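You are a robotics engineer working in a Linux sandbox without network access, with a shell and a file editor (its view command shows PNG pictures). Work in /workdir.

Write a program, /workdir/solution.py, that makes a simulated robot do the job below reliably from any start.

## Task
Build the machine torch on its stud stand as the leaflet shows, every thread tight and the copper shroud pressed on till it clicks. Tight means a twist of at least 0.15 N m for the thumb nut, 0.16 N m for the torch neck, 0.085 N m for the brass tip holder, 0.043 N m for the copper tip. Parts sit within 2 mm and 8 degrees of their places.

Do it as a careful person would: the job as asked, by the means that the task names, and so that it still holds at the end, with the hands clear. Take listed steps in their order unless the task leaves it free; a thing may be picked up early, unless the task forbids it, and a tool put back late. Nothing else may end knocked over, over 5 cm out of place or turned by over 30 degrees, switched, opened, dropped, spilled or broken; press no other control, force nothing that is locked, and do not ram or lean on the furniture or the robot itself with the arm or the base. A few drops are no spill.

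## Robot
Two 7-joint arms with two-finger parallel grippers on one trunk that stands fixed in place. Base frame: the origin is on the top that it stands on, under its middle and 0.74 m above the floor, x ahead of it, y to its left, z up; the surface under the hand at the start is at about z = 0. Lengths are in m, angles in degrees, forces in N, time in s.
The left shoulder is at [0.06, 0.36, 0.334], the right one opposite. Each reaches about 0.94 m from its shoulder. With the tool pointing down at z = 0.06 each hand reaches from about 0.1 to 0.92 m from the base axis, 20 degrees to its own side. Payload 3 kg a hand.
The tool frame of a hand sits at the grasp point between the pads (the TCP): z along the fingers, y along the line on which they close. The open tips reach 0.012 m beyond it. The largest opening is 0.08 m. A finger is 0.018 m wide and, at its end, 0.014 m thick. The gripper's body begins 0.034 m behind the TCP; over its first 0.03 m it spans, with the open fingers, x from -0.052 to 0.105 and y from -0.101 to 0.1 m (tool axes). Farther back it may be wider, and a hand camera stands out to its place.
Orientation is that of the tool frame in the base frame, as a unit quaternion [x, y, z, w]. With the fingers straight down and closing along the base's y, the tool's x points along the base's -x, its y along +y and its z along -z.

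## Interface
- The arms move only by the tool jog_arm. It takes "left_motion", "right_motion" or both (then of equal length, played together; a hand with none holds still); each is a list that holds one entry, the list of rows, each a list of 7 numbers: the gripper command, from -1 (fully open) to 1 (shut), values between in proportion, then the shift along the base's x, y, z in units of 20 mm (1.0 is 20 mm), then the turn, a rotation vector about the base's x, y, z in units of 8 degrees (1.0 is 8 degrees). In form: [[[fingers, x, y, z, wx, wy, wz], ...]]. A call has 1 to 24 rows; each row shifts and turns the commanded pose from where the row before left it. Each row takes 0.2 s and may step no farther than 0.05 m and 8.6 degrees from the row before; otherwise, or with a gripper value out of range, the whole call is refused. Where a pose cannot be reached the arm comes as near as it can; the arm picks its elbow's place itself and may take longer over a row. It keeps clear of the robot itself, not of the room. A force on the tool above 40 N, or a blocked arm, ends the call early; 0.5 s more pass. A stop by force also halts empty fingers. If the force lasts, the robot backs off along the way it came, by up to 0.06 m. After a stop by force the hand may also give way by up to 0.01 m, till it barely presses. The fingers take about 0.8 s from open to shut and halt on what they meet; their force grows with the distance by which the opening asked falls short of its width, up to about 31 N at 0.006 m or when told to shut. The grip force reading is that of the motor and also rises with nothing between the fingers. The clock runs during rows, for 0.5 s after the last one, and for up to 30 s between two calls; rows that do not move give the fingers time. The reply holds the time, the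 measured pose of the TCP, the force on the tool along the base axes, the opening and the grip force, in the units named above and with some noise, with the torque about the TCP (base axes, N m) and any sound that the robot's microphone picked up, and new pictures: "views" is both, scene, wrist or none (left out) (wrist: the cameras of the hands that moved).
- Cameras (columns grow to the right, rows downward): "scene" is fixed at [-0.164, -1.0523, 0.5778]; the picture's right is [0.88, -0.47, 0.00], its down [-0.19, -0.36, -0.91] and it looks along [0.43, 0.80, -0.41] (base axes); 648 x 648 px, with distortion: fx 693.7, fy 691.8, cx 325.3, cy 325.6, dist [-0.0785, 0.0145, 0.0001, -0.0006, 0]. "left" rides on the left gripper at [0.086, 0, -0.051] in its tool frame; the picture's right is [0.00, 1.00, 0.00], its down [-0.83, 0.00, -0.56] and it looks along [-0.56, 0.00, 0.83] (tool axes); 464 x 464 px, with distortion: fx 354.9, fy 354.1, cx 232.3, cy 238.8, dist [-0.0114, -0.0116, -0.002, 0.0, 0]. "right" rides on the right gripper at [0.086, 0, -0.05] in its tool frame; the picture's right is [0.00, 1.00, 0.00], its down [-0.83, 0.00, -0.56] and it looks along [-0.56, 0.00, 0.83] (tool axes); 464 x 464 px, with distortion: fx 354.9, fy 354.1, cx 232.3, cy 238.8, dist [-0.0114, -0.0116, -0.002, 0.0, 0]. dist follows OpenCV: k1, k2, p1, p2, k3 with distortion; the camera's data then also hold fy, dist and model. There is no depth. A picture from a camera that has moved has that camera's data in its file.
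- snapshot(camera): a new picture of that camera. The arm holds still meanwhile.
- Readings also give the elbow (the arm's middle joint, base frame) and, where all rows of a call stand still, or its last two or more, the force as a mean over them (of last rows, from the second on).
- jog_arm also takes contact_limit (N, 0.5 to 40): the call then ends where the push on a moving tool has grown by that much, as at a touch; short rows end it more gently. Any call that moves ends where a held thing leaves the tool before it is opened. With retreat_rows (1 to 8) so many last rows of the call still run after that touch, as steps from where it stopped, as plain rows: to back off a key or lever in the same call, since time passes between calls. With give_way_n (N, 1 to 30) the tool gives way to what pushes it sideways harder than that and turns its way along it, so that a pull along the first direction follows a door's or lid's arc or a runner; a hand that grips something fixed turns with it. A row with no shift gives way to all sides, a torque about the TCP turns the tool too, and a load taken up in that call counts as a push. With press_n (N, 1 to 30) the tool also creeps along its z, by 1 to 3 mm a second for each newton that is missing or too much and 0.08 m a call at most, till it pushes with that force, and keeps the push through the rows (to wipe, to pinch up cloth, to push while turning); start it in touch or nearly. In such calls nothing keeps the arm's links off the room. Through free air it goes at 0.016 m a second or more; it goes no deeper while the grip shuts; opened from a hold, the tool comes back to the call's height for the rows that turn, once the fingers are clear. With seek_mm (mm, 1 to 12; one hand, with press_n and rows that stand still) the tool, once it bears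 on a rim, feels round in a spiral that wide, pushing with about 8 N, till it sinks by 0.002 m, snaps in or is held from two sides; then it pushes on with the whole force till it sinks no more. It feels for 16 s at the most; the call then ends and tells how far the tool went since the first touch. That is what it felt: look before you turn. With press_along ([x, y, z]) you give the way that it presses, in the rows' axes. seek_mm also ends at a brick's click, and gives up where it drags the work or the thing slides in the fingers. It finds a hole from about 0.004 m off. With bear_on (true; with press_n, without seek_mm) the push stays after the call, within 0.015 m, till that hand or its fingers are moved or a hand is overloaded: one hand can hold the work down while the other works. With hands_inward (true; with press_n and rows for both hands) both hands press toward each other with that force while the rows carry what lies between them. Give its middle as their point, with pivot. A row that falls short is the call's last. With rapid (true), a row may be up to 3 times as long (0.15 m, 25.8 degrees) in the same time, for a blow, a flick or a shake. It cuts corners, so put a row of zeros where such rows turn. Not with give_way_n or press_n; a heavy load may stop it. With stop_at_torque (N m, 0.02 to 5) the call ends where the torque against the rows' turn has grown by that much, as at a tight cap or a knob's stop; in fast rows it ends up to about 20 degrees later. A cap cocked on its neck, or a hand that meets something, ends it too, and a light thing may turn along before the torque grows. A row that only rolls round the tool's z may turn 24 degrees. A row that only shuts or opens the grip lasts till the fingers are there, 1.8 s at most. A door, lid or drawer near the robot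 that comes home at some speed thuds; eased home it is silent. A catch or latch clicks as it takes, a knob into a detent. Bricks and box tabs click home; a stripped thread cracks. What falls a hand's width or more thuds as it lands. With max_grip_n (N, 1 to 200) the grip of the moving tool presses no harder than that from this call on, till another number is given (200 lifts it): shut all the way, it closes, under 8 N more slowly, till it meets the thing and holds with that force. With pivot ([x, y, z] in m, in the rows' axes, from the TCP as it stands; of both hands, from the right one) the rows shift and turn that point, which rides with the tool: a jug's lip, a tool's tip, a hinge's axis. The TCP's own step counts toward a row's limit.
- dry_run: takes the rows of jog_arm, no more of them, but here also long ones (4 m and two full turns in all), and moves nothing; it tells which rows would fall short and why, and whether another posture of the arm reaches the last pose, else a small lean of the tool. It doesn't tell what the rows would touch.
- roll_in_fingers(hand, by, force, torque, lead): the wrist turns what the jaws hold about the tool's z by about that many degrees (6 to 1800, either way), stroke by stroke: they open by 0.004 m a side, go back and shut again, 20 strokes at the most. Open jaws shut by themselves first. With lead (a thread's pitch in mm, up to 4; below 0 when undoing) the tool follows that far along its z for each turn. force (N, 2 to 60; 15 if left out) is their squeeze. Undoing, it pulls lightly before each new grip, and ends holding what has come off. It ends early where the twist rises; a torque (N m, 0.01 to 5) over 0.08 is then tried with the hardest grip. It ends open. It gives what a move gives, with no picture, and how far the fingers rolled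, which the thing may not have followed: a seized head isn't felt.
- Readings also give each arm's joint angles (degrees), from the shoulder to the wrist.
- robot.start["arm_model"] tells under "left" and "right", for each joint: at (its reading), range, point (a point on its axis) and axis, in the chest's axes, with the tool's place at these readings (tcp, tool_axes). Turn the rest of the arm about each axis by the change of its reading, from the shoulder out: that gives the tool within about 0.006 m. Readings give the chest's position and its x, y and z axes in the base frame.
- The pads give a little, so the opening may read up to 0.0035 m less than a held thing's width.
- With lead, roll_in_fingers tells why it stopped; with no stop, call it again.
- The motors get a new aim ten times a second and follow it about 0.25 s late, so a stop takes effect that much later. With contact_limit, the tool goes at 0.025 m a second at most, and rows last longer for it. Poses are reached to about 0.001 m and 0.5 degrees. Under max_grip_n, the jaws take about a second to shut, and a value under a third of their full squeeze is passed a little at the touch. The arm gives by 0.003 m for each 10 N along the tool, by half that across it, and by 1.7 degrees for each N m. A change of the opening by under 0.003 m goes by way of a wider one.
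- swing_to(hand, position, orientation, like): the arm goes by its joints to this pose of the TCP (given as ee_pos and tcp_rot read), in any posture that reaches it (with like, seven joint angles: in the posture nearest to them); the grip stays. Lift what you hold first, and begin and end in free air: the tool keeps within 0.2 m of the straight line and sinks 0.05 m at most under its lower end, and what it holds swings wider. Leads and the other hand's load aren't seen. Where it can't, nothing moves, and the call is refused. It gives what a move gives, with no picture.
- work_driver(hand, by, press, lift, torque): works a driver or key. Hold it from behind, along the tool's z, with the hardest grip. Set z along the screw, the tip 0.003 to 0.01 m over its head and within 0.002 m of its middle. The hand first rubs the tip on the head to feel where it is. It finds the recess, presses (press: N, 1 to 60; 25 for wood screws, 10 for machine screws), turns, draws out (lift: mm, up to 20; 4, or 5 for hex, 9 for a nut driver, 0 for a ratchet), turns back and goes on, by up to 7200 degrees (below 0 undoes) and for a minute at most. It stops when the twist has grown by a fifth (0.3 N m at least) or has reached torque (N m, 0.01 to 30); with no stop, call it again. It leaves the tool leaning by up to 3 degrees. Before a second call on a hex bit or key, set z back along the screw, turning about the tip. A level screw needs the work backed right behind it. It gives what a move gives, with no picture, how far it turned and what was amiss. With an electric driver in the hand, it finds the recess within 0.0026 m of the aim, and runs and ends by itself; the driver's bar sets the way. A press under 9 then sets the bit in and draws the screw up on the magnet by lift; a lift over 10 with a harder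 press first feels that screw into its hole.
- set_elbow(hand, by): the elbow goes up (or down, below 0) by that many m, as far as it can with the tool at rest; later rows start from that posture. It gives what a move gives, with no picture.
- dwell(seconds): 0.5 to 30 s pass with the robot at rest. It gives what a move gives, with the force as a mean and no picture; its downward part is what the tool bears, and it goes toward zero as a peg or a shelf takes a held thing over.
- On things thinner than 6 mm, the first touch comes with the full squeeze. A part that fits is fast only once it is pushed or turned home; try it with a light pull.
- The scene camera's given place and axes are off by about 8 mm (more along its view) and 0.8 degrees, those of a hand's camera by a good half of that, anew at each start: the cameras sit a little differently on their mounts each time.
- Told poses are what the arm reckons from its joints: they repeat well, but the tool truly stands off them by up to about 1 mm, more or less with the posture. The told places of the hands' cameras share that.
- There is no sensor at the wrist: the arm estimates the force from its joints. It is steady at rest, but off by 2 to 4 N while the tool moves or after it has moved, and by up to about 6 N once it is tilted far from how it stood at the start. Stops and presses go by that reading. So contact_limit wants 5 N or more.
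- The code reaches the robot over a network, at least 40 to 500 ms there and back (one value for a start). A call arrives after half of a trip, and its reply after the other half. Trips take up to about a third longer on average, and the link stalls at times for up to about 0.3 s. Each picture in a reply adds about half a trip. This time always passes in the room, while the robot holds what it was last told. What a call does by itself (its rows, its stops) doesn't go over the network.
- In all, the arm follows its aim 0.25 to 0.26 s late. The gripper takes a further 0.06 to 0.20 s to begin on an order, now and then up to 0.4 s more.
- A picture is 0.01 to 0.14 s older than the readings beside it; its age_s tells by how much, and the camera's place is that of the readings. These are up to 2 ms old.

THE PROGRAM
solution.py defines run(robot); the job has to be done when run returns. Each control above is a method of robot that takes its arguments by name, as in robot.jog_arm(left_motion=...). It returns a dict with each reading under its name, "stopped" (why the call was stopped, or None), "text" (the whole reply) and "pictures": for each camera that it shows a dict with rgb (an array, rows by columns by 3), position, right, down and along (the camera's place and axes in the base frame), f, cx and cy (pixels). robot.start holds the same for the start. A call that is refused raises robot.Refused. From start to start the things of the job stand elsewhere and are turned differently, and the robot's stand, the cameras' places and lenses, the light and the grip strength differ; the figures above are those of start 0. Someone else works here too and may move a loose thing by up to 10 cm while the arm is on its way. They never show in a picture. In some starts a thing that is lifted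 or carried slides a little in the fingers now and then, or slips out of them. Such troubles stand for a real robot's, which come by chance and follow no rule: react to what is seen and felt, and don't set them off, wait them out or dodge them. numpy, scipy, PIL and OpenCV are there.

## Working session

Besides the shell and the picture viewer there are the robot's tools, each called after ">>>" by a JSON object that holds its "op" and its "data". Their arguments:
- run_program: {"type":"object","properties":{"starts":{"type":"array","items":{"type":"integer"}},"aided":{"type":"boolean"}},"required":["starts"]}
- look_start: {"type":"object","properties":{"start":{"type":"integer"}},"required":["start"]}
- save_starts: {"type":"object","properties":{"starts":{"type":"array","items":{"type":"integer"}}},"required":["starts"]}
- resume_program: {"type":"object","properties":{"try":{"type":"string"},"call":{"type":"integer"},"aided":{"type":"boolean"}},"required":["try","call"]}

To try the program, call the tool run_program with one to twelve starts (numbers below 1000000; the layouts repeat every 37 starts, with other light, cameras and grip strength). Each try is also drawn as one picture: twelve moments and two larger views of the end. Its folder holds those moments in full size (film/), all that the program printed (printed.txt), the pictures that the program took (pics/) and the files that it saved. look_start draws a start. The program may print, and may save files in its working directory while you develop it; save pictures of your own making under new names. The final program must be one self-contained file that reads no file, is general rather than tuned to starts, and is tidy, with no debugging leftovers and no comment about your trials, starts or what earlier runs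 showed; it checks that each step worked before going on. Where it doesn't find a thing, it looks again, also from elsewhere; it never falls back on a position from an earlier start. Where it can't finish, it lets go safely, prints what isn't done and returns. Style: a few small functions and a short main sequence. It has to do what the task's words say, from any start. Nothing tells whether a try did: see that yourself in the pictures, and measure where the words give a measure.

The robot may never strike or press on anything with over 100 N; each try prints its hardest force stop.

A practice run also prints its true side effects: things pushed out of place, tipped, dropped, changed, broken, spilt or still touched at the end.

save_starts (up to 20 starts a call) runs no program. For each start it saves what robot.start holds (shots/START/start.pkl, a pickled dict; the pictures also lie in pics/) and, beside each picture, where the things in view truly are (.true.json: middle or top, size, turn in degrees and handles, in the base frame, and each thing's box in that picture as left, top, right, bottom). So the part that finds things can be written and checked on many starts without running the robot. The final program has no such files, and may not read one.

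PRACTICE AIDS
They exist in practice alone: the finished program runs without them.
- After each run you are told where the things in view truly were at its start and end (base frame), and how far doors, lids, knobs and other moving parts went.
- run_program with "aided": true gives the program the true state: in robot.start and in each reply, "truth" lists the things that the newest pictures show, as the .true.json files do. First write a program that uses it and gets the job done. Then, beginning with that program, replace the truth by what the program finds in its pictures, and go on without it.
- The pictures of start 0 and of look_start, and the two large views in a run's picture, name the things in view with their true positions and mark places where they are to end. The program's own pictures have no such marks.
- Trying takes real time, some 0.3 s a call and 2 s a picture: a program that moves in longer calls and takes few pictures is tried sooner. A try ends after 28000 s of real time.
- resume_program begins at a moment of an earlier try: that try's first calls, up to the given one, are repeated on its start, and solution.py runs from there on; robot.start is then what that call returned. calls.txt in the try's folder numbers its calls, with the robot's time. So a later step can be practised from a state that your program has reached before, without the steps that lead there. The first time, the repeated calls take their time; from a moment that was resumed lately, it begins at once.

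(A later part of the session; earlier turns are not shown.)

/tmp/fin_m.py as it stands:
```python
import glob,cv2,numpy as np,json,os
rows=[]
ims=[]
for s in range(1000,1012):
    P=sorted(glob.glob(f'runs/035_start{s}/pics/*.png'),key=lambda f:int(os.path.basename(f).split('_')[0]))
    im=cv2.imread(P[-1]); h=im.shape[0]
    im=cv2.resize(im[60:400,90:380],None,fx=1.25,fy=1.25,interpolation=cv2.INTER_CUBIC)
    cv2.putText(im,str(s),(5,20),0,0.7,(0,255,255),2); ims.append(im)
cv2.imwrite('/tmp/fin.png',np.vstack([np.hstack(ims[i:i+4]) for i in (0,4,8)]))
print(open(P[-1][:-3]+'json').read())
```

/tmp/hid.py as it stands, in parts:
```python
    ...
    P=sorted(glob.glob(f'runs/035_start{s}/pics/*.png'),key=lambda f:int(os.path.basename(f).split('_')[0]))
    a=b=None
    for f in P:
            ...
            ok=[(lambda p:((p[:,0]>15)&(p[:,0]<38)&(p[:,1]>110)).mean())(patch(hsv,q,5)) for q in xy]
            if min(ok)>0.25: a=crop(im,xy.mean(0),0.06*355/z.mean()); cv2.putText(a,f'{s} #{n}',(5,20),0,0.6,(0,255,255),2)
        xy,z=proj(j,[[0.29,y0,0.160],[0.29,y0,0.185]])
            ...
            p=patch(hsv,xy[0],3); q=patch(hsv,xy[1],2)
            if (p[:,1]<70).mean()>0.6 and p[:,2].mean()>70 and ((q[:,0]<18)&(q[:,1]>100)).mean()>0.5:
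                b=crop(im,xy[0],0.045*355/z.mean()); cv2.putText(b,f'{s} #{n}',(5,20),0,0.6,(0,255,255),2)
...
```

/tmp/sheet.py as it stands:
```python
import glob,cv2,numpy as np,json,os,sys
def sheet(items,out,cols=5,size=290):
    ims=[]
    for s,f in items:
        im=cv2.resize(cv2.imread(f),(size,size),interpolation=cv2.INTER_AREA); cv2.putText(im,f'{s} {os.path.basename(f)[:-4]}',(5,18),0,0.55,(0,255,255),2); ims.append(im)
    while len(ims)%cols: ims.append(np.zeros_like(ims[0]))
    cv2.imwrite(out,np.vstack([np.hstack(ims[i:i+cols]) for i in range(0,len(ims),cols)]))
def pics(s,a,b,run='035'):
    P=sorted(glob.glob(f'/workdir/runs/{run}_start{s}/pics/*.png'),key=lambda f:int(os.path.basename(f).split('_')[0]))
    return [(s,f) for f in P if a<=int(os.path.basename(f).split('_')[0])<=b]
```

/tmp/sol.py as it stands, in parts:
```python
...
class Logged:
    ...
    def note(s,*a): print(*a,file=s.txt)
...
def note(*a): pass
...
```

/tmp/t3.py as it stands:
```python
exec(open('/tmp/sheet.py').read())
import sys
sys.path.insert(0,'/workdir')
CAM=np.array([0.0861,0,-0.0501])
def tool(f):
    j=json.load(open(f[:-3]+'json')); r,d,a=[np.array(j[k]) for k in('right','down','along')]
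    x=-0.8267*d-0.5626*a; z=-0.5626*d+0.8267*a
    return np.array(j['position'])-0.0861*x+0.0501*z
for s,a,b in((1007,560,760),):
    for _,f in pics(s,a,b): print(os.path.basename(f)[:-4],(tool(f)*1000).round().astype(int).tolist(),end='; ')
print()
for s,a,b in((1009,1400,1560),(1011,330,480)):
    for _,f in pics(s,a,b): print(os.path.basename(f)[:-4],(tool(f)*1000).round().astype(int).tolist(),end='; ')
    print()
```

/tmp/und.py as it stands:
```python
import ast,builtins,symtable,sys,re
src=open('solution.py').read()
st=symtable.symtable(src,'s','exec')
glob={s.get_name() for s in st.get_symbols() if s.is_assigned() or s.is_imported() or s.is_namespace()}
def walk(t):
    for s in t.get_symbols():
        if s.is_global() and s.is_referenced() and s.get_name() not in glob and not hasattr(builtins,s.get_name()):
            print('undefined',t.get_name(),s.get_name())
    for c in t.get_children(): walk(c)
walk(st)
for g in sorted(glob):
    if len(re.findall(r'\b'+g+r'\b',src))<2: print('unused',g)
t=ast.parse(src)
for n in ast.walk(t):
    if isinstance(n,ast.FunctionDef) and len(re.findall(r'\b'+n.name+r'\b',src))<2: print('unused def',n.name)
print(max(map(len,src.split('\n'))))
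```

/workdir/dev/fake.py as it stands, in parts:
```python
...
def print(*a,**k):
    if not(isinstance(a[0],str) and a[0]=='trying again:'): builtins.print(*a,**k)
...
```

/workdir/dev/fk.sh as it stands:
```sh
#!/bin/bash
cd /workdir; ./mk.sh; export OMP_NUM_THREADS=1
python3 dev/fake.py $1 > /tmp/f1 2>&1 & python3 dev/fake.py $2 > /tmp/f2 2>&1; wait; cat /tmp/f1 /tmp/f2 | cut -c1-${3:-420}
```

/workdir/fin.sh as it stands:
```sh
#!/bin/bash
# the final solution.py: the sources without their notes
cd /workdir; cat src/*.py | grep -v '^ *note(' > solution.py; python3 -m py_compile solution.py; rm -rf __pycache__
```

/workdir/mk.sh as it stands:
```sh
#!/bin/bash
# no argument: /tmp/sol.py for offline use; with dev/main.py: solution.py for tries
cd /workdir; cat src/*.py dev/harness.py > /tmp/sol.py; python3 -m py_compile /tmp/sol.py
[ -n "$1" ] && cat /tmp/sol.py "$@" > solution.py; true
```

```bash
cd /workdir && for s in $(seq 1000 1011); do python -c "
import json;print($s,json.load(open('runs/035_start$s/pics/000_scene.json'))['position'])"; done; sed -n '/def robot_gap/,/def rows/p' src/d_arm.py; sed -n '/def go_to_any/,/^class Cell/p' src/d_arm.py; python - <<'E'
import cv2,glob,numpy as np
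ims=[cv2.resize(cv2.imread(sorted(glob.glob(f'/workdir/runs/035_start{s}/film/*'))[-1]),(320,320)) for s in range(1000,1012)]
cv2.imwrite('/tmp/s1.png',np.vstack([np.hstack(ims[i:i+4]) for i in (0,4,8)]))
E
```

```text
1000 [0.096, 1.0534, 0.4669]
1001 [0.0163, -0.7017, 0.7914]
1002 [0.0482, 0.3105, 1.0232]
1003 [0.0184, 0.075, 1.0731]
1004 [-0.0822, 0.1077, 1.0676]
1005 [-0.1077, -0.0865, 1.3767]
1006 [0.0551, 0.151, 1.0911]
1007 [-0.0712, 0.1533, 1.4333]
1008 [0.0664, -0.0764, 1.09]
1009 [0.0388, 0.0876, 1.0589]
1010 [0.0871, -0.9098, 0.487]
1011 [-0.0115, 0.0681, 1.101]
    def robot_gap(self, Q, opening=None, other_q=None):
        """The gap to the robot's own body, for each posture."""
        P, r = self.body(Q, self.opening if opening is None else opening)
        big = r > 0.012
        big[len(LINK_RADII):len(LINK_RADII) + 2 * len(FINGER_BALLS):6] = True
        P, r = P[:, big], (r + np.r_[0 * LINK_RADII, SHY])[big]
        theirs, their_r = self.other.body(self.other.q if other_q is None else other_q, self.other.opening)
        fixed, fixed_r = np.vstack([theirs[0, big], POST_BALLS[:, :3]]), np.r_[their_r[big], POST_BALLS[:, 3]]
        own = ball_gap(P[:, :TRUNK_LINKS - 1], r[:TRUNK_LINKS - 1], P[:, WRIST_LINKS + 1:], r[WRIST_LINKS + 1:])
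        return np.minimum(own, ball_gap(P[:, 7:], r[7:], fixed, fixed_r))

    def room_gap(self, Q):
        """The gap of the arm and its load to the table and the things on it, for each posture."""
        P, r = self.body(Q, self.opening)
        gap = (self.cell.distance(P[:, TRUNK_LINKS:], (), 0.1) - r[TRUNK_LINKS:]).min(1)
        if self.load is not None:
            corners = apply(self.chain.forward(Q)[0] @ self.load.T, self.load.shape.corners)
            gap = np.minimum(gap, self.cell.distance(corners).min(1))
        return gap

    # -- moves

    def rows(self, goal, speed=1.0):
    def go_to_any(self, goals, costs):
        """Travels to the easiest of the goals that is clear. Gives its index, or None."""
        goals = np.array(goals)
        index, Q = self.chain.postures(goals)
        trail, near = self.follow(np.tile(self.q, (len(goals), 1)), goals)
        index, Q = np.r_[index, np.flatnonzero(near)], np.vstack([Q, trail[near, -1]])
        if not len(Q):
            return None
        cost = self.effort(Q) + np.maximum(0, 0.04 - self.robot_gap(Q)) * 120 + np.asarray(costs)[index]
        cost[self.margin(Q) < -0.008] = np.inf
        for k in np.argsort(cost)[:5]:
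            if np.isfinite(cost[k]) and self.travel(Q[k]):
                return index[k]
        return None

    def unease(self, point):
        """How badly the arm is placed for work at the point."""
        reach = np.linalg.norm((point - self.foot)[:2])
        return max(0.36 - reach, 1.5 * (reach - 0.55), 0) + 0.08 * (self.bearing < self.other.bearing)

    @property
    def bearing(self):
        """The way in which the arm points: 0 is straight ahead, below 0 is outward."""
        return self.q[0] + self.q[2]

    def rest(self, point):
        """A posture that is out of the way while the other arm works at the point."""
        toward = math.degrees(math.atan2(point[1] - self.foot[1], point[0] - self.foot[0])) * self.chain.axes[0, 2]
        return np.array([np.clip(toward - 110, -150, -50), 10, 0, 120, 0, 50, -45])

    def make_room(self, point):
        rest = self.rest(point)
        if np.abs(self.q - rest)[[1, 3, 5]].max() > 12 or self.bearing > rest[0] + 12:
            if not self.travel(np.r_[rest[:6], self.q[6]]) and not self.travel(rest):
                raise Mishap(f"the {self.side} arm finds no way to its resting place")


class Cell:
```

View /tmp/s1.png

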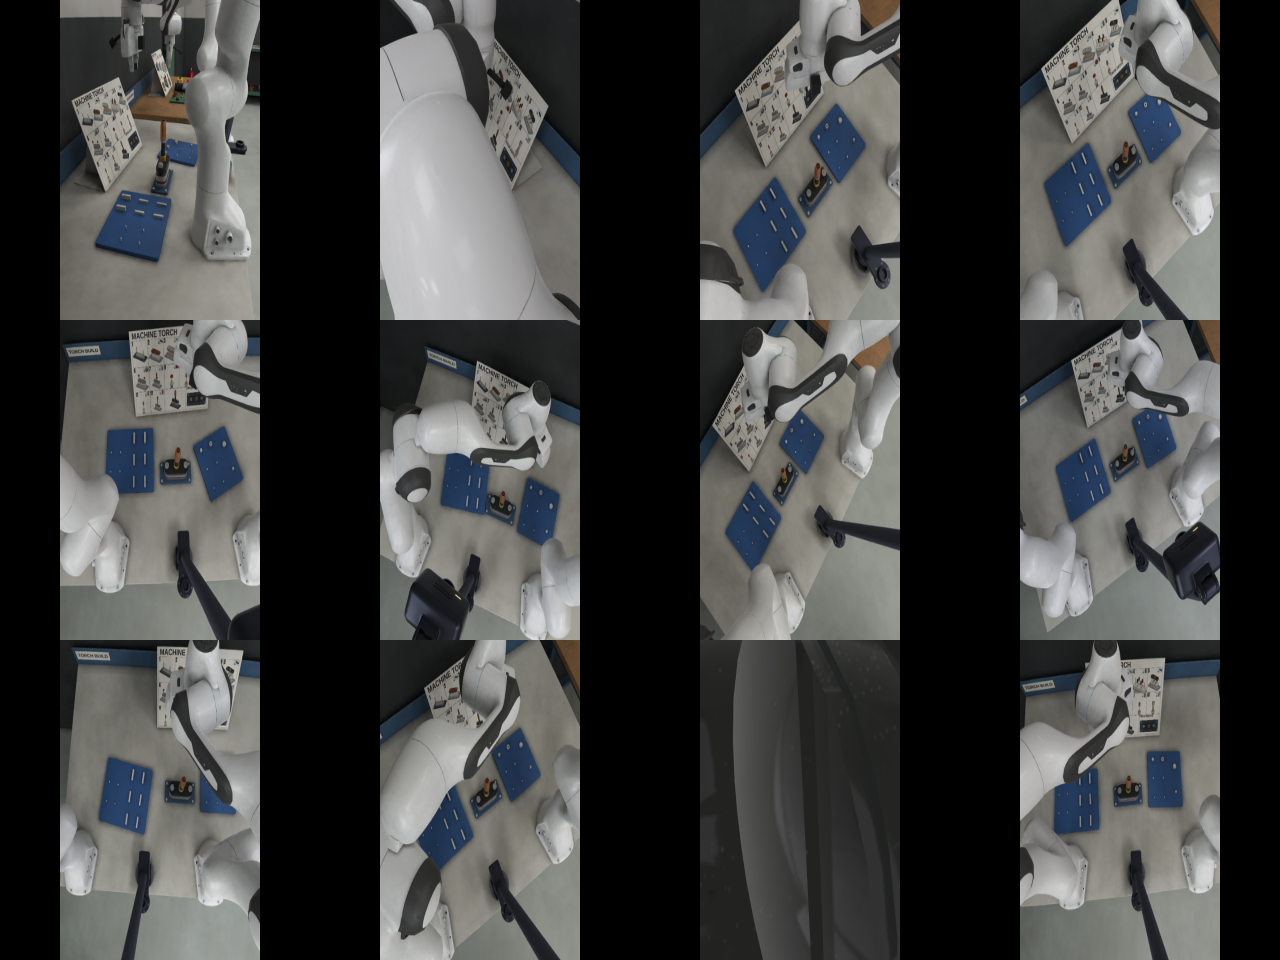

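```bash
cd /workdir && timeout 200 dev/fk.sh 224 231 2>&1 | tail -5; ls known_fake | tr '\n' ' '
```

```text
    cell=load_layout(st); T0=time.process_time(); LOG.clear(); res='ok'
  File "/workdir/dev/fake.py", line 55, in load_layout
    run=[r for r in RUNS if r.endswith('start'+st)][0]
        ~~~~~~~~~~~~~~~~~~~~~~~~~~~~~~~~~~~~~~~~~~~^^^
IndexError: list index out of range
0.pkl 1.pkl 10.pkl 11.pkl 12.pkl 13.pkl 14.pkl 15.pkl 16.pkl 17.pkl 18.pkl 19.pkl 2.pkl 20.pkl 21.pkl 22.pkl 23.pkl 24.pkl 25.pkl 26.pkl 27.pkl 29.pkl 3.pkl 30.pkl 31.pkl 32.pkl 33.pkl 34.pkl 35.pkl 36.pkl 4.pkl 5.pkl 6.pkl 7.pkl 8.pkl 9.pkl 
```

```bash
cd /workdir && timeout 200 dev/fk.sh 14 20 2>&1 | tail -5; ./fin.sh; python /tmp/und.py; grep -c "note(\|truth" solution.py
```

```text
14 ok 91s calls 547 swings 237 housing:3.6/p10/t10 ring:3.7/p180/t0 diffuser:1.3/p170/t10 shroud:5.2/p-60/t30
20 ok 116s calls 635 swings 297 ASIDE-diffuser ASIDE-plate spring:8.0/p-30/t30 nut:5.5/p70/t20 ring:4.7/p180/t0 holder:4.0/p-10/t10
135
0
```

>>> {"op": "run_program", "data": {"starts": [1012,1013,1014,1015,1016,1017,1018,1019,1020,1021,1022,1023]}}

```text
start 1012: the program ran to its end; ended at 2365 s after 1334 calls; force stops 0; side effects: none; picture: runs/036_start1012/film.png
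truly, at the start (base frame, m): insulating plate middle [0.24, 0.186, 0.023], turned -82.0 degrees; spring housing middle [0.344, 0.381, 0.022], turned 9.0 degrees; die spring middle [0.482, 0.303, 0.012], turned -42.0 degrees; die spring middle [0.208, -0.003, 0.012], turned -131.0 degrees; die spring middle [0.194, 0.062, 0.012], turned 41.0 degrees; die spring middle [0.439, 0.023, 0.012], turned 46.0 degrees; neck plate middle [0.359, 0.058, 0.019], turned 111.0 degrees; insulator ring middle [0.389, -0.063, 0.005], turned 169.0 degrees; gas diffuser middle [0.251, 0.018, 0.018], turned -93.0 degrees; thumb nut middle [0.188, -0.139, 0.008], turned 51.0 degrees; thumb nut middle [0.398, -0.168, 0.02], turned 161.0 degrees; brass tip holder middle [0.357, -0.392, 0.012], turned -144.0 degrees; copper tip middle [0.257, -0.093, 0.013], turned -81.0 degrees; copper shroud middle [0.474, -0.286, 0.029], turned 115.0 degrees; leaflet middle [0.632, -0.001, 0.133], turned -99.0 degrees; blue neck board middle [0.344, -0.221, 0.011], turned -91.0 degrees
truly, at the end (base frame, m): insulating plate middle [0.289, -0.031, 0.026], turned -90.0 degrees; spring housing middle [0.289, -0.029, 0.038], turned -90.0 degrees; neck plate middle [0.29, -0.03, 0.065], turned 90.0 degrees; insulator ring middle [0.29, -0.03, 0.145], turned 79.0 degrees; gas diffuser middle [0.29, -0.03, 0.159], turned -177.0 degrees; thumb nut middle [0.29, 0.018, 0.075], turned -21.0 degrees; thumb nut middle [0.29, -0.078, 0.075], turned 175.0 degrees; torch neck middle [0.29, -0.03, 0.115], turned 123.0 degrees; brass tip holder middle [0.29, -0.03, 0.161], turned -113.0 degrees; copper tip middle [0.29, -0.03, 0.181], turned 11.0 degrees; copper shroud middle [0.29, -0.03, 0.169], turned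 180.0 degrees; blue neck board middle [0.344, -0.221, 0.011], turned -91.0 degrees; leaflet middle [0.632, -0.001, 0.133], turned -99.0 degrees
trying again: the copper tip is not where it was
trying again: the copper tip is not where it was
trying again: the hands have no room for the copper tip
done: insulating plate
done: spring housing
done: die spring
done: die spring
done: die spring
done: die spring
done: neck plate
done: thumb nut
done: thumb nut
done: torch neck
done: insulator ring
done: brass tip holder
done: gas diffuser
done: copper tip
done: copper shroud
the torch is built

start 1013: the program ran to its end; ended at 2829 s after 1483 calls; force stops 1, the hardest at 40 N; side effects: none; picture: runs/036_start1013/film.png
truly, at the start (base frame, m): insulating plate middle [0.26, 0.215, 0.023], turned -90.0 degrees; spring housing middle [0.35, 0.467, 0.008], turned 152.0 degrees; die spring middle [0.264, 0.122, 0.012], turned -143.0 degrees; die spring middle [0.341, 0.057, 0.012], turned 162.0 degrees; die spring middle [0.172, 0.178, 0.012], turned -14.0 degrees; die spring middle [0.281, 0.331, 0.024], turned 116.0 degrees; neck plate middle [0.393, 0.253, 0.032], turned -54.0 degrees; insulator ring middle [0.29, -0.182, 0.017], turned -164.0 degrees; gas diffuser middle [0.173, -0.222, 0.01], turned -17.0 degrees; thumb nut middle [0.429, 0.034, 0.008], turned -176.0 degrees; thumb nut middle [0.353, -0.126, 0.02], turned 110.0 degrees; torch neck middle [0.401, -0.346, 0.043], turned 115.0 degrees; brass tip holder middle [0.459, -0.189, 0.012], turned 25.0 degrees; copper tip middle [0.31, -0.15, 0.027], turned -162.0 degrees; copper shroud middle [0.221, -0.041, 0.013], turned -92.0 degrees; leaflet middle [0.621, 0.003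, 0.133], turned -92.0 degrees
truly, at the end (base frame, m): insulating plate middle [0.29, 0.021, 0.026], turned -90.0 degrees; spring housing middle [0.29, 0.021, 0.038], turned 90.0 degrees; neck plate middle [0.29, 0.021, 0.065], turned -90.0 degrees; insulator ring middle [0.291, 0.021, 0.145], turned -100.0 degrees; gas diffuser middle [0.29, 0.02, 0.159], turned -108.0 degrees; thumb nut middle [0.29, 0.068, 0.075], turned 80.0 degrees; thumb nut middle [0.29, -0.028, 0.075], turned 108.0 degrees; torch neck middle [0.29, 0.021, 0.115], turned -74.0 degrees; brass tip holder middle [0.29, 0.021, 0.161], turned -44.0 degrees; copper tip middle [0.29, 0.021, 0.181], turned -86.0 degrees; copper shroud middle [0.29, 0.021, 0.169], turned 15.0 degrees; blue plate board middle [0.342, 0.269, 0.013], turned -90.0 degrees; leaflet middle [0.621, 0.003, 0.133], turned -92.0 degrees
done: insulating plate
done: spring housing
done: die spring
done: die spring
done: die spring
done: die spring
trying again: the neck plate has shifted in the fingers
trying again: the neck plate slipped out of the fingers
done: neck plate
done: thumb nut
done: thumb nut
done: torch neck
done: insulator ring
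trying again: the brass tip holder does not get tight
done: brass tip holder
done: gas diffuser
trying again: the copper tip does not get tight
done: copper tip
done: copper shroud
the torch is built

start 1014: the program ran to its end; ended at 1847 s after 1229 calls; force stops 0; side effects: none; picture: runs/036_start1014/film.png
truly, at the start (base frame, m): spring housing middle [0.239, 0.041, 0.027], turned -73.0 degrees; die spring middle [0.467, -0.166, 0.012], turned -47.0 degrees; die spring middle [0.203, 0.232, 0.012], turned 163.0 degrees; die spring middle [0.369, -0.144, 0.012], turned -116.0 degrees; die spring middle [0.473, 0.107, 0.012], turned -175.0 degrees; neck plate middle [0.22, -0.153, 0.019], turned -108.0 degrees; insulator ring middle [0.184, -0.554, 0.005], turned 23.0 degrees; gas diffuser middle [0.421, -0.114, 0.01], turned -160.0 degrees; thumb nut middle [0.371, -0.486, 0.02], turned 89.0 degrees; thumb nut middle [0.329, -0.301, 0.02], turned 117.0 degrees; torch neck middle [0.368, -0.398, 0.055], turned -11.0 degrees; brass tip holder middle [0.191, -0.505, 0.012], turned -146.0 degrees; copper tip middle [0.469, -0.364, 0.015], turned 100.0 degrees; copper shroud middle [0.454, -0.401, 0.029], turned -167.0 degrees; leaflet middle [0.615, -0.211, 0.133], turned -87.0 degrees; blue neck board middle [0.33, -0.391, 0.011], turned -92.0 degrees
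truly, at the end (base frame, m): insulating plate middle [0.29, -0.18, 0.026], turned -90.0 degrees; spring housing middle [0.29, -0.18, 0.038], turned -90.0 degrees; neck plate middle [0.29, -0.18, 0.065], turned -90.0 degrees; insulator ring middle [0.29, -0.18, 0.145], turned -133.0 degrees; gas diffuser middle [0.29, -0.18, 0.159], turned 143.0 degrees; thumb nut middle [0.29, -0.228, 0.075], turned -80.0 degrees; thumb nut middle [0.29, -0.132, 0.075], turned 128.0 degrees; torch neck middle [0.29, -0.18, 0.115], turned 27.0 degrees; brass tip holder middle [0.29, -0.18, 0.161], turned -145.0 degrees; copper tip middle [0.29, -0.18, 0.181], turned 119.0 degrees; copper shroud middle [0.29, -0.18, 0.169], turned -130.0 degrees; blue neck board middle [0.33, -0.391, 0.011], turned -92.0 degrees; leaflet middle [0.615, -0.211, 0.133], turned -87.0 degrees
done: insulating plate
done: spring housing
done: die spring
done: die spring
done: die spring
done: die spring
done: neck plate
done: thumb nut
done: thumb nut
done: torch neck
done: insulator ring
done: brass tip holder
done: gas diffuser
done: copper tip
done: copper shroud
the torch is built

start 1015: the program ran to its end; ended at 2112 s after 1374 calls; force stops 1, the hardest at 40 N; side effects: none; picture: runs/036_start1015/film.png
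truly, at the start (base frame, m): insulating plate middle [0.235, 0.162, 0.023], turned -93.0 degrees; spring housing middle [0.492, 0.222, 0.008], turned 93.0 degrees; die spring middle [0.346, 0.139, 0.024], turned -149.0 degrees; die spring middle [0.297, 0.323, 0.024], turned -109.0 degrees; die spring middle [0.23, -0.052, 0.006], turned 82.0 degrees; die spring middle [0.421, 0.255, 0.024], turned 33.0 degrees; neck plate middle [0.39, 0.369, 0.026], turned -106.0 degrees; insulator ring middle [0.231, -0.326, 0.017], turned 79.0 degrees; gas diffuser middle [0.37, -0.342, 0.022], turned -10.0 degrees; thumb nut middle [0.432, -0.149, 0.008], turned 113.0 degrees; thumb nut middle [0.272, -0.472, 0.008], turned 23.0 degrees; torch neck middle [0.24, -0.415, 0.055], turned 77.0 degrees; brass tip holder middle [0.358, -0.386, 0.024], turned -36.0 degrees; copper tip middle [0.474, -0.298, 0.015], turned -84.0 degrees; copper shroud middle [0.214, -0.159, 0.029], turned -30.0 degrees; leaflet middle [0.624, -0.078, 0.133], turned -87.0 degrees
truly, at the end (base frame, m): insulating plate middle [0.291, -0.08, 0.026], turned -90.0 degrees; spring housing middle [0.291, -0.08, 0.038], turned 90.0 degrees; neck plate middle [0.291, -0.08, 0.065], turned 90.0 degrees; thumb nut middle [0.29, -0.032, 0.075], turned 108.0 degrees; thumb nut middle [0.29, -0.128, 0.075], turned 129.0 degrees; torch neck middle [0.291, -0.08, 0.115], turned -14.0 degrees; copper tip middle [0.291, -0.08, 0.181], turned -90.0 degrees; copper shroud middle [0.291, -0.08, 0.169], turned 1.0 degrees; leaflet middle [0.624, -0.078, 0.133], turned -87.0 degrees; blue plate board middle [0.319, 0.212, 0.013], turned -93.0 degrees
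trying again: the insulating plate slipped out of the fingers
done: insulating plate
done: spring housing
done: die spring
done: die spring
done: die spring
done: die spring
done: neck plate
done: thumb nut
done: thumb nut
done: torch neck
done: insulator ring
trying again: the brass tip holder slipped out of the fingers
done: brass tip holder
done: gas diffuser
done: copper tip
done: copper shroud
the torch is built

start 1016: the program ran to its end; ended at 2067 s after 1200 calls; force stops 0; side effects: none; picture: runs/036_start1016/film.png
truly, at the start (base frame, m): insulating plate middle [0.246, 0.308, 0.023], turned -90.0 degrees; spring housing middle [0.19, 0.124, 0.008], turned -52.0 degrees; die spring middle [0.505, 0.37, 0.012], turned -115.0 degrees; die spring middle [0.47, 0.408, 0.012], turned 97.0 degrees; die spring middle [0.413, 0.447, 0.024], turned -59.0 degrees; die spring middle [0.184, 0.211, 0.012], turned 14.0 degrees; neck plate middle [0.271, 0.565, 0.019], turned -135.0 degrees; gas diffuser middle [0.433, -0.136, 0.022], turned -2.0 degrees; thumb nut middle [0.234, 0.022, 0.008], turned 109.0 degrees; thumb nut middle [0.296, 0.027, 0.01], turned 74.0 degrees; brass tip holder middle [0.223, -0.221, 0.012], turned 139.0 degrees; copper tip middle [0.332, -0.106, 0.027], turned -28.0 degrees; copper shroud middle [0.433, -0.041, 0.041], turned -30.0 degrees; leaflet middle [0.616, 0.017, 0.133], turned -99.0 degrees; blue plate board middle [0.329, 0.362, 0.013], turned -90.0 degrees; blue neck board middle [0.335, -0.099, 0.011], turned -90.0 degrees
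truly, at the end (base frame, m): insulating plate middle [0.29, 0.119, 0.026], turned 90.0 degrees; spring housing middle [0.289, 0.12, 0.038], turned 90.0 degrees; neck plate middle [0.29, 0.119, 0.065], turned 89.0 degrees; insulator ring middle [0.29, 0.119, 0.145], turned 106.0 degrees; thumb nut middle [0.29, 0.072, 0.075], turned 64.0 degrees; thumb nut middle [0.29, 0.168, 0.075], turned -89.0 degrees; torch neck middle [0.29, 0.119, 0.115], turned 83.0 degrees; brass tip holder middle [0.29, 0.119, 0.161], turned 84.0 degrees; copper tip middle [0.29, 0.119, 0.181], turned 18.0 degrees; copper shroud middle [0.29, 0.119, 0.169], turned -17.0 degrees; leaflet middle [0.616, 0.017, 0.133], turned -99.0 degrees; blue neck board middle [0.335, -0.099, 0.011], turned -90.0 degrees
done: insulating plate
done: spring housing
done: die spring
done: die spring
done: die spring
done: die spring
done: neck plate
done: thumb nut
done: thumb nut
done: torch neck
done: insulator ring
done: brass tip holder
done: gas diffuser
done: copper tip
done: copper shroud
the torch is built

start 1017: the program ran to its end; ended at 1800 s after 1193 calls; force stops 0; side effects: none; picture: runs/036_start1017/film.png
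truly, at the start (base frame, m): insulating plate middle [0.26, 0.315, 0.023], turned -90.0 degrees; spring housing middle [0.39, 0.55, 0.008], turned -169.0 degrees; die spring middle [0.457, 0.471, 0.024], turned 124.0 degrees; neck plate middle [0.355, 0.318, 0.031], turned -55.0 degrees; insulator ring middle [0.418, -0.107, 0.005], turned 83.0 degrees; gas diffuser middle [0.181, 0.013, 0.022], turned -130.0 degrees; thumb nut middle [0.097, -0.174, 0.008], turned 6.0 degrees; thumb nut middle [0.211, 0.138, 0.008], turned -44.0 degrees; torch neck middle [0.127, -0.118, 0.055], turned 165.0 degrees; brass tip holder middle [0.205, 0.193, 0.012], turned 145.0 degrees; copper shroud middle [0.426, 0.16, 0.029], turned 78.0 degrees; leaflet middle [0.628, 0.066, 0.133], turned -84.0 degrees; blue plate board middle [0.342, 0.369, 0.013], turned -90.0 degrees
truly, at the end (base frame, m): insulating plate middle [0.29, 0.12, 0.026], turned -89.0 degrees; spring housing middle [0.29, 0.121, 0.038], turned -90.0 degrees; neck plate middle [0.29, 0.121, 0.065], turned -90.0 degrees; thumb nut middle [0.29, 0.168, 0.075], turned -148.0 degrees; thumb nut middle [0.29, 0.072, 0.075], turned -117.0 degrees; torch neck middle [0.29, 0.121, 0.115], turned -83.0 degrees; copper tip middle [0.29, 0.121, 0.181], turned -79.0 degrees; copper shroud middle [0.29, 0.121, 0.169], turned 96.0 degrees; blue neck board middle [0.245, -0.11, 0.011], turned -113.0 degrees
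done: insulating plate
done: spring housing
done: die spring
done: die spring
done: die spring
done: die spring
done: neck plate
done: thumb nut
done: thumb nut
done: torch neck
done: insulator ring
done: brass tip holder
done: gas diffuser
done: copper tip
done: copper shroud
the torch is built

start 1018: the program ran to its end; ended at 2000 s after 1295 calls; force stops 0; side effects: none; picture: runs/036_start1018/film.png
truly, at the start (base frame, m): insulating plate middle [0.26, 0.115, 0.023], turned -90.0 degrees; spring housing middle [0.16, -0.076, 0.008], turned -15.0 degrees; die spring middle [0.243, 0.023, 0.006], turned 38.0 degrees; die spring middle [0.435, 0.242, 0.024], turned -37.0 degrees; die spring middle [0.47, 0.023, 0.012], turned 26.0 degrees; die spring middle [0.245, 0.325, 0.012], turned 117.0 degrees; neck plate middle [0.383, 0.146, 0.032], turned 112.0 degrees; insulator ring middle [0.151, -0.175, 0.005], turned -171.0 degrees; gas diffuser middle [0.173, -0.193, 0.01], turned -90.0 degrees; thumb nut middle [0.464, -0.204, 0.008], turned -74.0 degrees; thumb nut middle [0.376, -0.367, 0.02], turned -152.0 degrees; torch neck middle [0.29, -0.299, 0.055], turned -153.0 degrees; brass tip holder middle [0.358, 0.014, 0.012], turned 84.0 degrees; copper tip middle [0.479, -0.332, 0.015], turned 106.0 degrees; copper shroud middle [0.449, -0.382, 0.029], turned -11.0 degrees; leaflet middle [0.622, -0.139, 0.133], turned -83.0 degrees
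truly, at the end (base frame, m): insulating plate middle [0.29, -0.08, 0.026], turned -90.0 degrees; spring housing middle [0.291, -0.08, 0.038], turned 90.0 degrees; neck plate middle [0.29, -0.081, 0.065], turned 91.0 degrees; insulator ring middle [0.29, -0.081, 0.145], turned 146.0 degrees; gas diffuser middle [0.29, -0.081, 0.159], turned 120.0 degrees; thumb nut middle [0.29, -0.128, 0.075], turned -84.0 degrees; thumb nut middle [0.29, -0.032, 0.075], turned 91.0 degrees; torch neck middle [0.29, -0.081, 0.115], turned 103.0 degrees; brass tip holder middle [0.29, -0.081, 0.161], turned 76.0 degrees; copper tip middle [0.29, -0.081, 0.181], turned 146.0 degrees; copper shroud middle [0.29, -0.081, 0.169], turned -12.0 degrees; blue neck board middle [0.315, -0.282, 0.011], turned -87.0 degrees; leaflet middle [0.622, -0.139, 0.133], turned -83.0 degrees
done: insulating plate
done: spring housing
done: die spring
done: die spring
done: die spring
trying again: the die spring slipped out of the fingers
trying again: the die spring slipped out of the fingers
done: die spring
done: neck plate
done: thumb nut
done: thumb nut
done: torch neck
done: insulator ring
done: brass tip holder
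done: gas diffuser
done: copper tip
done: copper shroud
the torch is built

start 1019: the program ran to its end; ended at 2214 s after 1358 calls; force stops 1, the hardest at 40 N; side effects: none; picture: runs/036_start1019/film.png
truly, at the start (base frame, m): insulating plate middle [0.222, 0.279, 0.023], turned -86.0 degrees; spring housing middle [0.23, 0.531, 0.008], turned -117.0 degrees; die spring middle [0.112, 0.236, 0.012], turned 146.0 degrees; die spring middle [0.218, 0.169, 0.012], turned 59.0 degrees; die spring middle [0.111, 0.143, 0.012], turned -20.0 degrees; die spring middle [0.291, 0.201, 0.012], turned 107.0 degrees; neck plate middle [0.434, 0.438, 0.026], turned -26.0 degrees; insulator ring middle [0.096, 0.101, 0.005], turned 111.0 degrees; gas diffuser middle [0.203, 0.093, 0.018], turned 93.0 degrees; thumb nut middle [0.383, 0.036, 0.008], turned -162.0 degrees; thumb nut middle [0.296, 0.097, 0.011], turned -96.0 degrees; torch neck middle [0.336, -0.198, 0.043], turned 119.0 degrees; brass tip holder middle [0.124, -0.224, 0.024], turned -22.0 degrees; copper tip middle [0.23, -0.093, 0.027], turned 73.0 degrees; copper shroud middle [0.167, -0.021, 0.029], turned -110.0 degrees; leaflet middle [0.581, 0.041, 0.133], turned -85.0 degrees
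truly, at the end (base frame, m): insulating plate middle [0.24, 0.071, 0.026], turned -90.0 degrees; spring housing middle [0.241, 0.071, 0.038], turned -90.0 degrees; neck plate middle [0.24, 0.07, 0.065], turned -90.0 degrees; insulator ring middle [0.24, 0.07, 0.145], turned 81.0 degrees; gas diffuser middle [0.24, 0.07, 0.159], turned 103.0 degrees; thumb nut middle [0.24, 0.118, 0.075], turned 173.0 degrees; thumb nut middle [0.24, 0.022, 0.075], turned 140.0 degrees; torch neck middle [0.24, 0.07, 0.115], turned 167.0 degrees; brass tip holder middle [0.24, 0.07, 0.161], turned -149.0 degrees; copper tip middle [0.24, 0.07, 0.181], turned -14.0 degrees; copper shroud middle [0.24, 0.07, 0.169], turned -179.0 degrees; blue neck board middle [0.202, -0.178, 0.011], turned -85.0 degrees; leaflet middle [0.581, 0.041, 0.133], turned -85.0 degrees
done: insulating plate
done: spring housing
done: die spring
done: die spring
trying again: the die spring has shifted in the fingers
done: die spring
done: die spring
done: neck plate
done: thumb nut
done: thumb nut
trying again: the torch neck has slid down to a thinner end
done: torch neck
done: insulator ring
done: brass tip holder
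done: gas diffuser
done: copper tip
done: copper shroud
the torch is built

start 1020: the program ran to its end; ended at 2132 s after 1377 calls; force stops 0; side effects: none; picture: runs/036_start1020/film.png
truly, at the start (base frame, m): insulating plate middle [0.261, 0.23, 0.023], turned -88.0 degrees; spring housing middle [0.354, -0.095, 0.016], turned 43.0 degrees; die spring middle [0.213, 0.416, 0.012], turned -39.0 degrees; die spring middle [0.313, 0.091, 0.02], turned 43.0 degrees; die spring middle [0.488, 0.293, 0.012], turned 177.0 degrees; die spring middle [0.192, 0.298, 0.012], turned -110.0 degrees; neck plate middle [0.393, 0.187, 0.031], turned 7.0 degrees; insulator ring middle [0.147, 0.045, 0.005], turned -165.0 degrees; gas diffuser middle [0.366, 0.069, 0.01], turned 40.0 degrees; thumb nut middle [0.272, -0.325, 0.011], turned -5.0 degrees; thumb nut middle [0.418, -0.304, 0.02], turned 77.0 degrees; torch neck middle [0.413, -0.206, 0.055], turned -178.0 degrees; brass tip holder middle [0.167, -0.007, 0.012], turned -64.0 degrees; copper tip middle [0.306, -0.211, 0.027], turned -91.0 degrees; copper shroud middle [0.311, -0.292, 0.041], turned 177.0 degrees; leaflet middle [0.583, 0.041, 0.133], turned -91.0 degrees
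truly, at the end (base frame, m): insulating plate middle [0.291, 0.019, 0.026], turned -90.0 degrees; spring housing middle [0.29, 0.02, 0.038], turned -90.0 degrees; neck plate middle [0.29, 0.019, 0.065], turned 90.0 degrees; thumb nut middle [0.29, 0.068, 0.075], turned -87.0 degrees; thumb nut middle [0.29, -0.028, 0.075], turned 126.0 degrees; torch neck middle [0.29, 0.019, 0.115], turned -157.0 degrees; copper tip middle [0.29, 0.019, 0.181], turned 16.0 degrees; copper shroud middle [0.29, 0.019, 0.169], turned 37.0 degrees; leaflet middle [0.583, 0.041, 0.133], turned -91.0 degrees; blue plate board middle [0.342, 0.287, 0.013], turned -88.0 degrees
done: insulating plate
done: spring housing
trying again: the die spring is not where it was
done: die spring
done: die spring
done: die spring
trying again: the die spring is not where it was
trying again: the die spring is not where it was
trying again: the die spring is not where it was
trying again: the die spring is not where it was
done: die spring
done: neck plate
done: thumb nut
done: thumb nut
done: torch neck
done: insulator ring
done: brass tip holder
done: gas diffuser
done: copper tip
done: copper shroud
the torch is built

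start 1021: the program ran to its end; ended at 1808 s after 1244 calls; force stops 0; side effects: none; picture: runs/036_start1021/film.png
truly, at the start (base frame, m): insulating plate middle [0.245, 0.214, 0.023], turned -90.0 degrees; spring housing middle [0.363, 0.316, 0.027], turned 99.0 degrees; die spring middle [0.396, -0.002, 0.012], turned 103.0 degrees; die spring middle [0.236, 0.047, 0.012], turned 157.0 degrees; neck plate middle [0.488, 0.291, 0.026], turned -13.0 degrees; insulator ring middle [0.176, 0.05, 0.005], turned 70.0 degrees; gas diffuser middle [0.412, -0.208, 0.022], turned -91.0 degrees; thumb nut middle [0.271, -0.326, 0.008], turned -88.0 degrees; thumb nut middle [0.207, -0.207, 0.008], turned 75.0 degrees; torch neck middle [0.447, -0.003, 0.043], turned -72.0 degrees; brass tip holder middle [0.395, -0.342, 0.012], turned 68.0 degrees; copper tip middle [0.293, -0.276, 0.027], turned 95.0 degrees; copper shroud middle [0.441, -0.289, 0.041], turned 72.0 degrees; leaflet middle [0.627, -0.015, 0.133], turned -83.0 degrees; blue neck board middle [0.335, -0.199, 0.011], turned -90.0 degrees; blue plate board middle [0.327, 0.268, 0.013], turned -90.0 degrees
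truly, at the end (base frame, m): insulating plate middle [0.291, 0.021, 0.026], turned -90.0 degrees; spring housing middle [0.291, 0.02, 0.038], turned 90.0 degrees; neck plate middle [0.29, 0.019, 0.065], turned -90.0 degrees; insulator ring middle [0.29, 0.019, 0.145], turned 105.0 degrees; gas diffuser middle [0.291, 0.019, 0.159], turned -113.0 degrees; thumb nut middle [0.29, -0.028, 0.075], turned -19.0 degrees; thumb nut middle [0.29, 0.068, 0.075], turned 174.0 degrees; torch neck middle [0.29, 0.019, 0.115], turned -108.0 degrees; brass tip holder middle [0.29, 0.019, 0.161], turned 93.0 degrees; copper tip middle [0.29, 0.019, 0.181], turned 79.0 degrees; copper shroud middle [0.29, 0.019, 0.169], turned -10.0 degrees; blue neck board middle [0.335, -0.199, 0.011], turned -90.0 degrees; leaflet middle [0.627, -0.015, 0.133], turned -83.0 degrees
done: insulating plate
done: spring housing
trying again: the die spring is not where it was
done: die spring
done: die spring
done: die spring
trying again: the die spring slipped out of the fingers
done: die spring
done: neck plate
done: thumb nut
done: thumb nut
done: torch neck
done: insulator ring
done: brass tip holder
done: gas diffuser
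done: copper tip
done: copper shroud
the torch is built

start 1022: the program ran to its end; ended at 1846 s after 1258 calls; force stops 1, the hardest at 40 N; side effects: none; picture: runs/036_start1022/film.png
truly, at the start (base frame, m): insulating plate middle [0.263, 0.406, 0.023], turned -90.0 degrees; spring housing middle [0.358, 0.487, 0.028], turned -97.0 degrees; die spring middle [0.197, 0.346, 0.012], turned -78.0 degrees; die spring middle [0.419, 0.424, 0.024], turned 72.0 degrees; die spring middle [0.411, 0.509, 0.024], turned -161.0 degrees; die spring middle [0.279, 0.628, 0.012], turned -68.0 degrees; neck plate middle [0.216, 0.553, 0.026], turned -14.0 degrees; insulator ring middle [0.404, 0.254, 0.005], turned -162.0 degrees; gas diffuser middle [0.347, 0.177, 0.01], turned 62.0 degrees; thumb nut middle [0.232, -0.153, 0.02], turned 120.0 degrees; torch neck middle [0.199, 0.252, 0.043], turned -121.0 degrees; brass tip holder middle [0.431, 0.294, 0.012], turned -159.0 degrees; copper tip middle [0.305, 0.011, 0.027], turned 3.0 degrees; copper shroud middle [0.354, 0.073, 0.041], turned 109.0 degrees; leaflet middle [0.596, 0.12, 0.133], turned -89.0 degrees; blue plate board middle [0.345, 0.459, 0.013], turned -90.0 degrees
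truly, at the end (base frame, m): insulating plate middle [0.291, 0.22, 0.026], turned 90.0 degrees; spring housing middle [0.291, 0.22, 0.038], turned 90.0 degrees; neck plate middle [0.29, 0.22, 0.065], turned -90.0 degrees; gas diffuser middle [0.291, 0.22, 0.159], turned 78.0 degrees; thumb nut middle [0.29, 0.268, 0.075], turned 158.0 degrees; thumb nut middle [0.29, 0.172, 0.075], turned 171.0 degrees; torch neck middle [0.29, 0.22, 0.115], turned -119.0 degrees; brass tip holder middle [0.29, 0.22, 0.161], turned 161.0 degrees; copper tip middle [0.29, 0.22, 0.181], turned 27.0 degrees; copper shroud middle [0.29, 0.22, 0.169], turned 143.0 degrees; leaflet middle [0.607, 0.123, 0.133], turned -92.0 degrees; blue neck board middle [0.291, -0.04, 0.011], turned -75.0 degrees
done: insulating plate
done: spring housing
done: die spring
done: die spring
done: die spring
done: die spring
done: neck plate
done: thumb nut
trying again: the hands find no way to pass the thumb nut on
done: thumb nut
done: torch neck
done: insulator ring
done: brass tip holder
done: gas diffuser
done: copper tip
done: copper shroud
the torch is built

start 1023: the program ran to its end; ended at 1713 s after 1204 calls; force stops 0; side effects: none; picture: runs/036_start1023/film.png
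truly, at the start (base frame, m): insulating plate middle [0.26, 0.215, 0.023], turned -90.0 degrees; spring housing middle [0.17, 0.107, 0.008], turned 95.0 degrees; die spring middle [0.367, 0.13, 0.012], turned 51.0 degrees; die spring middle [0.485, 0.312, 0.012], turned -151.0 degrees; die spring middle [0.365, 0.439, 0.012], turned 25.0 degrees; die spring middle [0.249, 0.441, 0.012], turned 112.0 degrees; neck plate middle [0.335, 0.269, 0.031], turned -84.0 degrees; insulator ring middle [0.186, 0.001, 0.005], turned 175.0 degrees; gas diffuser middle [0.369, -0.297, 0.022], turned 152.0 degrees; thumb nut middle [0.352, -0.052, 0.008], turned -20.0 degrees; thumb nut middle [0.43, -0.044, 0.008], turned 2.0 degrees; torch neck middle [0.191, -0.06, 0.043], turned -162.0 degrees; brass tip holder middle [0.413, -0.263, 0.024], turned -171.0 degrees; copper tip middle [0.189, -0.147, 0.015], turned -98.0 degrees; copper shroud middle [0.189, -0.24, 0.029], turned -60.0 degrees; leaflet middle [0.635, 0.037, 0.133], turned -94.0 degrees
truly, at the end (base frame, m): insulating plate middle [0.289, 0.02, 0.026], turned -90.0 degrees; spring housing middle [0.29, 0.02, 0.038], turned -90.0 degrees; neck plate middle [0.29, 0.019, 0.065], turned -90.0 degrees; thumb nut middle [0.29, 0.068, 0.075], turned 2.0 degrees; thumb nut middle [0.29, -0.028, 0.075], turned -25.0 degrees; torch neck middle [0.29, 0.019, 0.115], turned -115.0 degrees; copper tip middle [0.29, 0.019, 0.181], turned -13.0 degrees; copper shroud middle [0.29, 0.019, 0.169], turned -160.0 degrees; leaflet middle [0.635, 0.037, 0.133], turned -94.0 degrees; green roll board middle [0.34, -1.141, 0.013], turned -90.0 degrees; rusty roll middle [0.415, -1.14, 0.023], turned -90.0 degrees; blue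 plate board middle [0.343, 0.269, 0.013], turned -90.0 degrees
done: insulating plate
done: spring housing
done: die spring
done: die spring
done: die spring
done: die spring
done: neck plate
done: thumb nut
done: thumb nut
done: torch neck
done: insulator ring
trying again: the brass tip holder is not where it was
trying again: the brass tip holder is not in its place
done: brass tip holder
done: gas diffuser
done: copper tip
done: copper shroud
the torch is built
```

```bash
cd /workdir && sed -i "s/range(1000,1012)/range(1012,1024)/; s/035_start/036_start/" /tmp/fin_m.py && python /tmp/fin_m.py >/dev/null && python - <<'E'
s=open('/tmp/hid.py').read()
import re
s=re.sub(r'C=\{.*\}','C={1012:-.03,1013:.02,1014:-.18,1015:-.08,1016:.12,1017:.12,1018:-.08,1019:.07,1020:.02,1021:.02,1022:.22,1023:.02}',s).replace('035_start','036_start').replace("    a=b=None","    a=b=None; x0=0.24 if s==1019 else 0.29").replace('[0.29','[x0').replace('min(ok)>0.25','min(ok)>0.15').replace("if (p[:,1]<70)","if 60<xy[0,1]<330 and (p[:,1]<70)")
open('/tmp/hid2.py','w').write(s)
E
python /tmp/hid2.py; python - <<'E'
import cv2,numpy as np
a,b=cv2.imread('/tmp/hid_a.png'),cv2.imread('/tmp/hid_b.png')
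cv2.imwrite('/tmp/hid_ab.png',cv2.resize(np.vstack([a,b]),None,fx=0.85,fy=0.85,interpolation=cv2.INTER_AREA))
E
cat > /tmp/t5.py <<'E'
exec(open('/tmp/t3.py').read().split('for s,a,b')[0])
for _,f in pics(1013,930,1500,'036'): print(os.path.basename(f)[:-4],(tool(f)*1000).round(1).tolist(),end='; ')
E
python /tmp/t5.py
```

```text
932_right [289.5, 22.4, 138.5]; 938_right [289.8, 22.3, 138.6]; 945_right [290.2, 21.5, 139.4]; 953_right [290.2, 21.4, 199.4]; 957_right [299.8, -174.8, 94.3]; 959_right [282.6, -170.0, 94.7]; 971_left [291.3, -180.6, 99.0]; 974_left [290.3, -181.0, 99.3]; 976_left [290.3, -180.4, 54.5]; 982_left [289.3, -181.5, 69.9]; 987_left [290.2, 20.2, 189.5]; 990_left [290.3, 20.1, 190.0]; 993_left [290.9, 21.0, 175.2]; 1001_left [291.1, 20.7, 212.6]; 1009_right [464.5, -191.8, 93.3]; 1012_right [456.1, -193.9, 93.2]; 1017_right [457.7, -187.1, 93.7]; 1020_right [458.3, -188.0, 94.4]; 1022_right [458.0, -189.0, 48.6]; 1028_right [458.0, -189.0, 63.8]; 1033_right [288.9, 20.3, 196.1]; 1036_right [290.4, 20.4, 196.8]; 1039_right [289.8, 20.9, 182.0]; 1045_right [289.4, 22.0, 230.6]; 1051_right [289.5, 19.9, 248.1]; 1054_right [289.7, 21.0, 249.0]; 1056_right [289.4, 21.7, 203.5]; 1064_right [289.3, 22.4, 172.1]; 1070_right [289.9, 22.2, 170.8]; 1076_right [289.8, 22.4, 169.9]; 1082_right [289.0, 22.4, 169.4]; 1089_right [289.0, 22.6, 169.8]; 1095_right [289.4, 21.9, 168.4]; 1101_right [289.0, 22.4, 168.7]; 1107_right [288.8, 22.2, 168.9]; 1114_right [289.2, 22.1, 169.1]; 1121_right [289.3, 22.2, 169.6]; 1127_right [289.0, 22.3, 169.1]; 1133_right [289.0, 22.5, 169.3]; 1139_right [289.0, 22.6, 169.0]; 1145_right [288.8, 22.6, 169.3]; 1150_right [292.0, 27.5, 242.1]; 1152_right [294.7, 18.8, 242.5]; 1158_right [290.1, 21.9, 244.1]; 1161_right [289.9, 22.1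, 244.6]; 1163_right [289.6, 21.7, 199.9]; 1170_right [289.3, 22.6, 168.6]; 1176_right [290.1, 22.5, 168.1]; 1182_right [289.8, 22.7, 168.3]; 1188_right [289.7, 22.1, 169.7]; 1194_right [289.4, 23.1, 169.5]; 1200_right [289.6, 22.7, 169.0]; 1207_right [290.7, 21.5, 168.6]; 1216_right [289.8, 21.6, 229.0]; 1223_left [199.4, -221.6, 85.7]; 1226_left [186.9, -195.5, 122.7]; 1238_left [175.8, -208.2, 91.5]; 1241_left [176.8, -208.0, 91.3]; 1243_left [174.4, -215.5, 47.5]; 1249_left [173.5, -214.7, 62.4]; 1254_left [291.5, 19.8, 213.2]; 1257_left [291.4, 19.4, 213.8]; 1260_left [291.6, 20.9, 197.7]; 1268_left [302.5, 18.5, 226.4]; 1271_left [313.1, -143.4, 108.5]; 1273_left [315.9, -152.7, 108.3]; 1279_left [309.6, -149.4, 106.1]; 1282_left [309.9, -149.1, 106.5]; 1284_left [310.8, -149.2, 61.8]; 1290_left [310.4, -148.8, 76.2]; 1295_left [289.3, 19.8, 212.3]; 1298_left [290.1, 20.6, 213.3]; 1301_left [290.5, 20.7, 197.6]; 1309_left [290.7, 20.7, 248.7]; 1319_right [289.9, 21.5, 265.2]; 1322_right [290.0, 21.2, 266.2]; 1324_right [289.9, 21.8, 221.3]; 1331_right [289.6, 22.2, 190.3]; 1337_right [290.0, 22.5, 189.0]; 1343_right [289.5, 22.3, 187.5]; 1350_right [289.8, 22.0, 186.9]; 1357_right [289.7, 22.8, 187.0]; 1363_right [289.9, 22.9, 186.8]; 1369_right [290.2, 23.1, 185.2]; 1376_right [288.9, 22.5, 187.0]; 1382_right [288.8, 22.3, 185.9]; 1388_right [288.9, 22.7, 186.4]; 1394_right [289.5, 21.7, 186.5]; 1400_right [289.0, 22.0, 186.8]; 1406_right [289.3, 22.2, 187.3]; 1412_right [288.9, 22.4, 187.5]; 1419_right [288.9, 22.7, 187.3]; 1425_right [288.9, 22.5, 187.9]; 1430_right [292.9, 28.5, 263.9]; 1432_right [295.5, 19.3, 263.5]; 1437_right [289.8, 22.1, 262.6]; 1440_right [289.6, 22.3, 262.8]; 1442_right [290.0, 21.8, 218.1]; 1449_right [290.4, 22.1, 187.0]; 1455_right [289.9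, 22.5, 186.2]; 1461_right [289.5, 21.7, 185.7]; 1467_right [289.9, 22.4, 187.1]; 1474_right [290.3, 21.6, 187.0]; 1480_right [289.5, 22.8, 187.3]; 1487_right [290.1, 22.4, 187.6]; 1493_right [289.7, 22.5, 188.0]; 1499_right [289.9, 22.6, 187.7]; 
```

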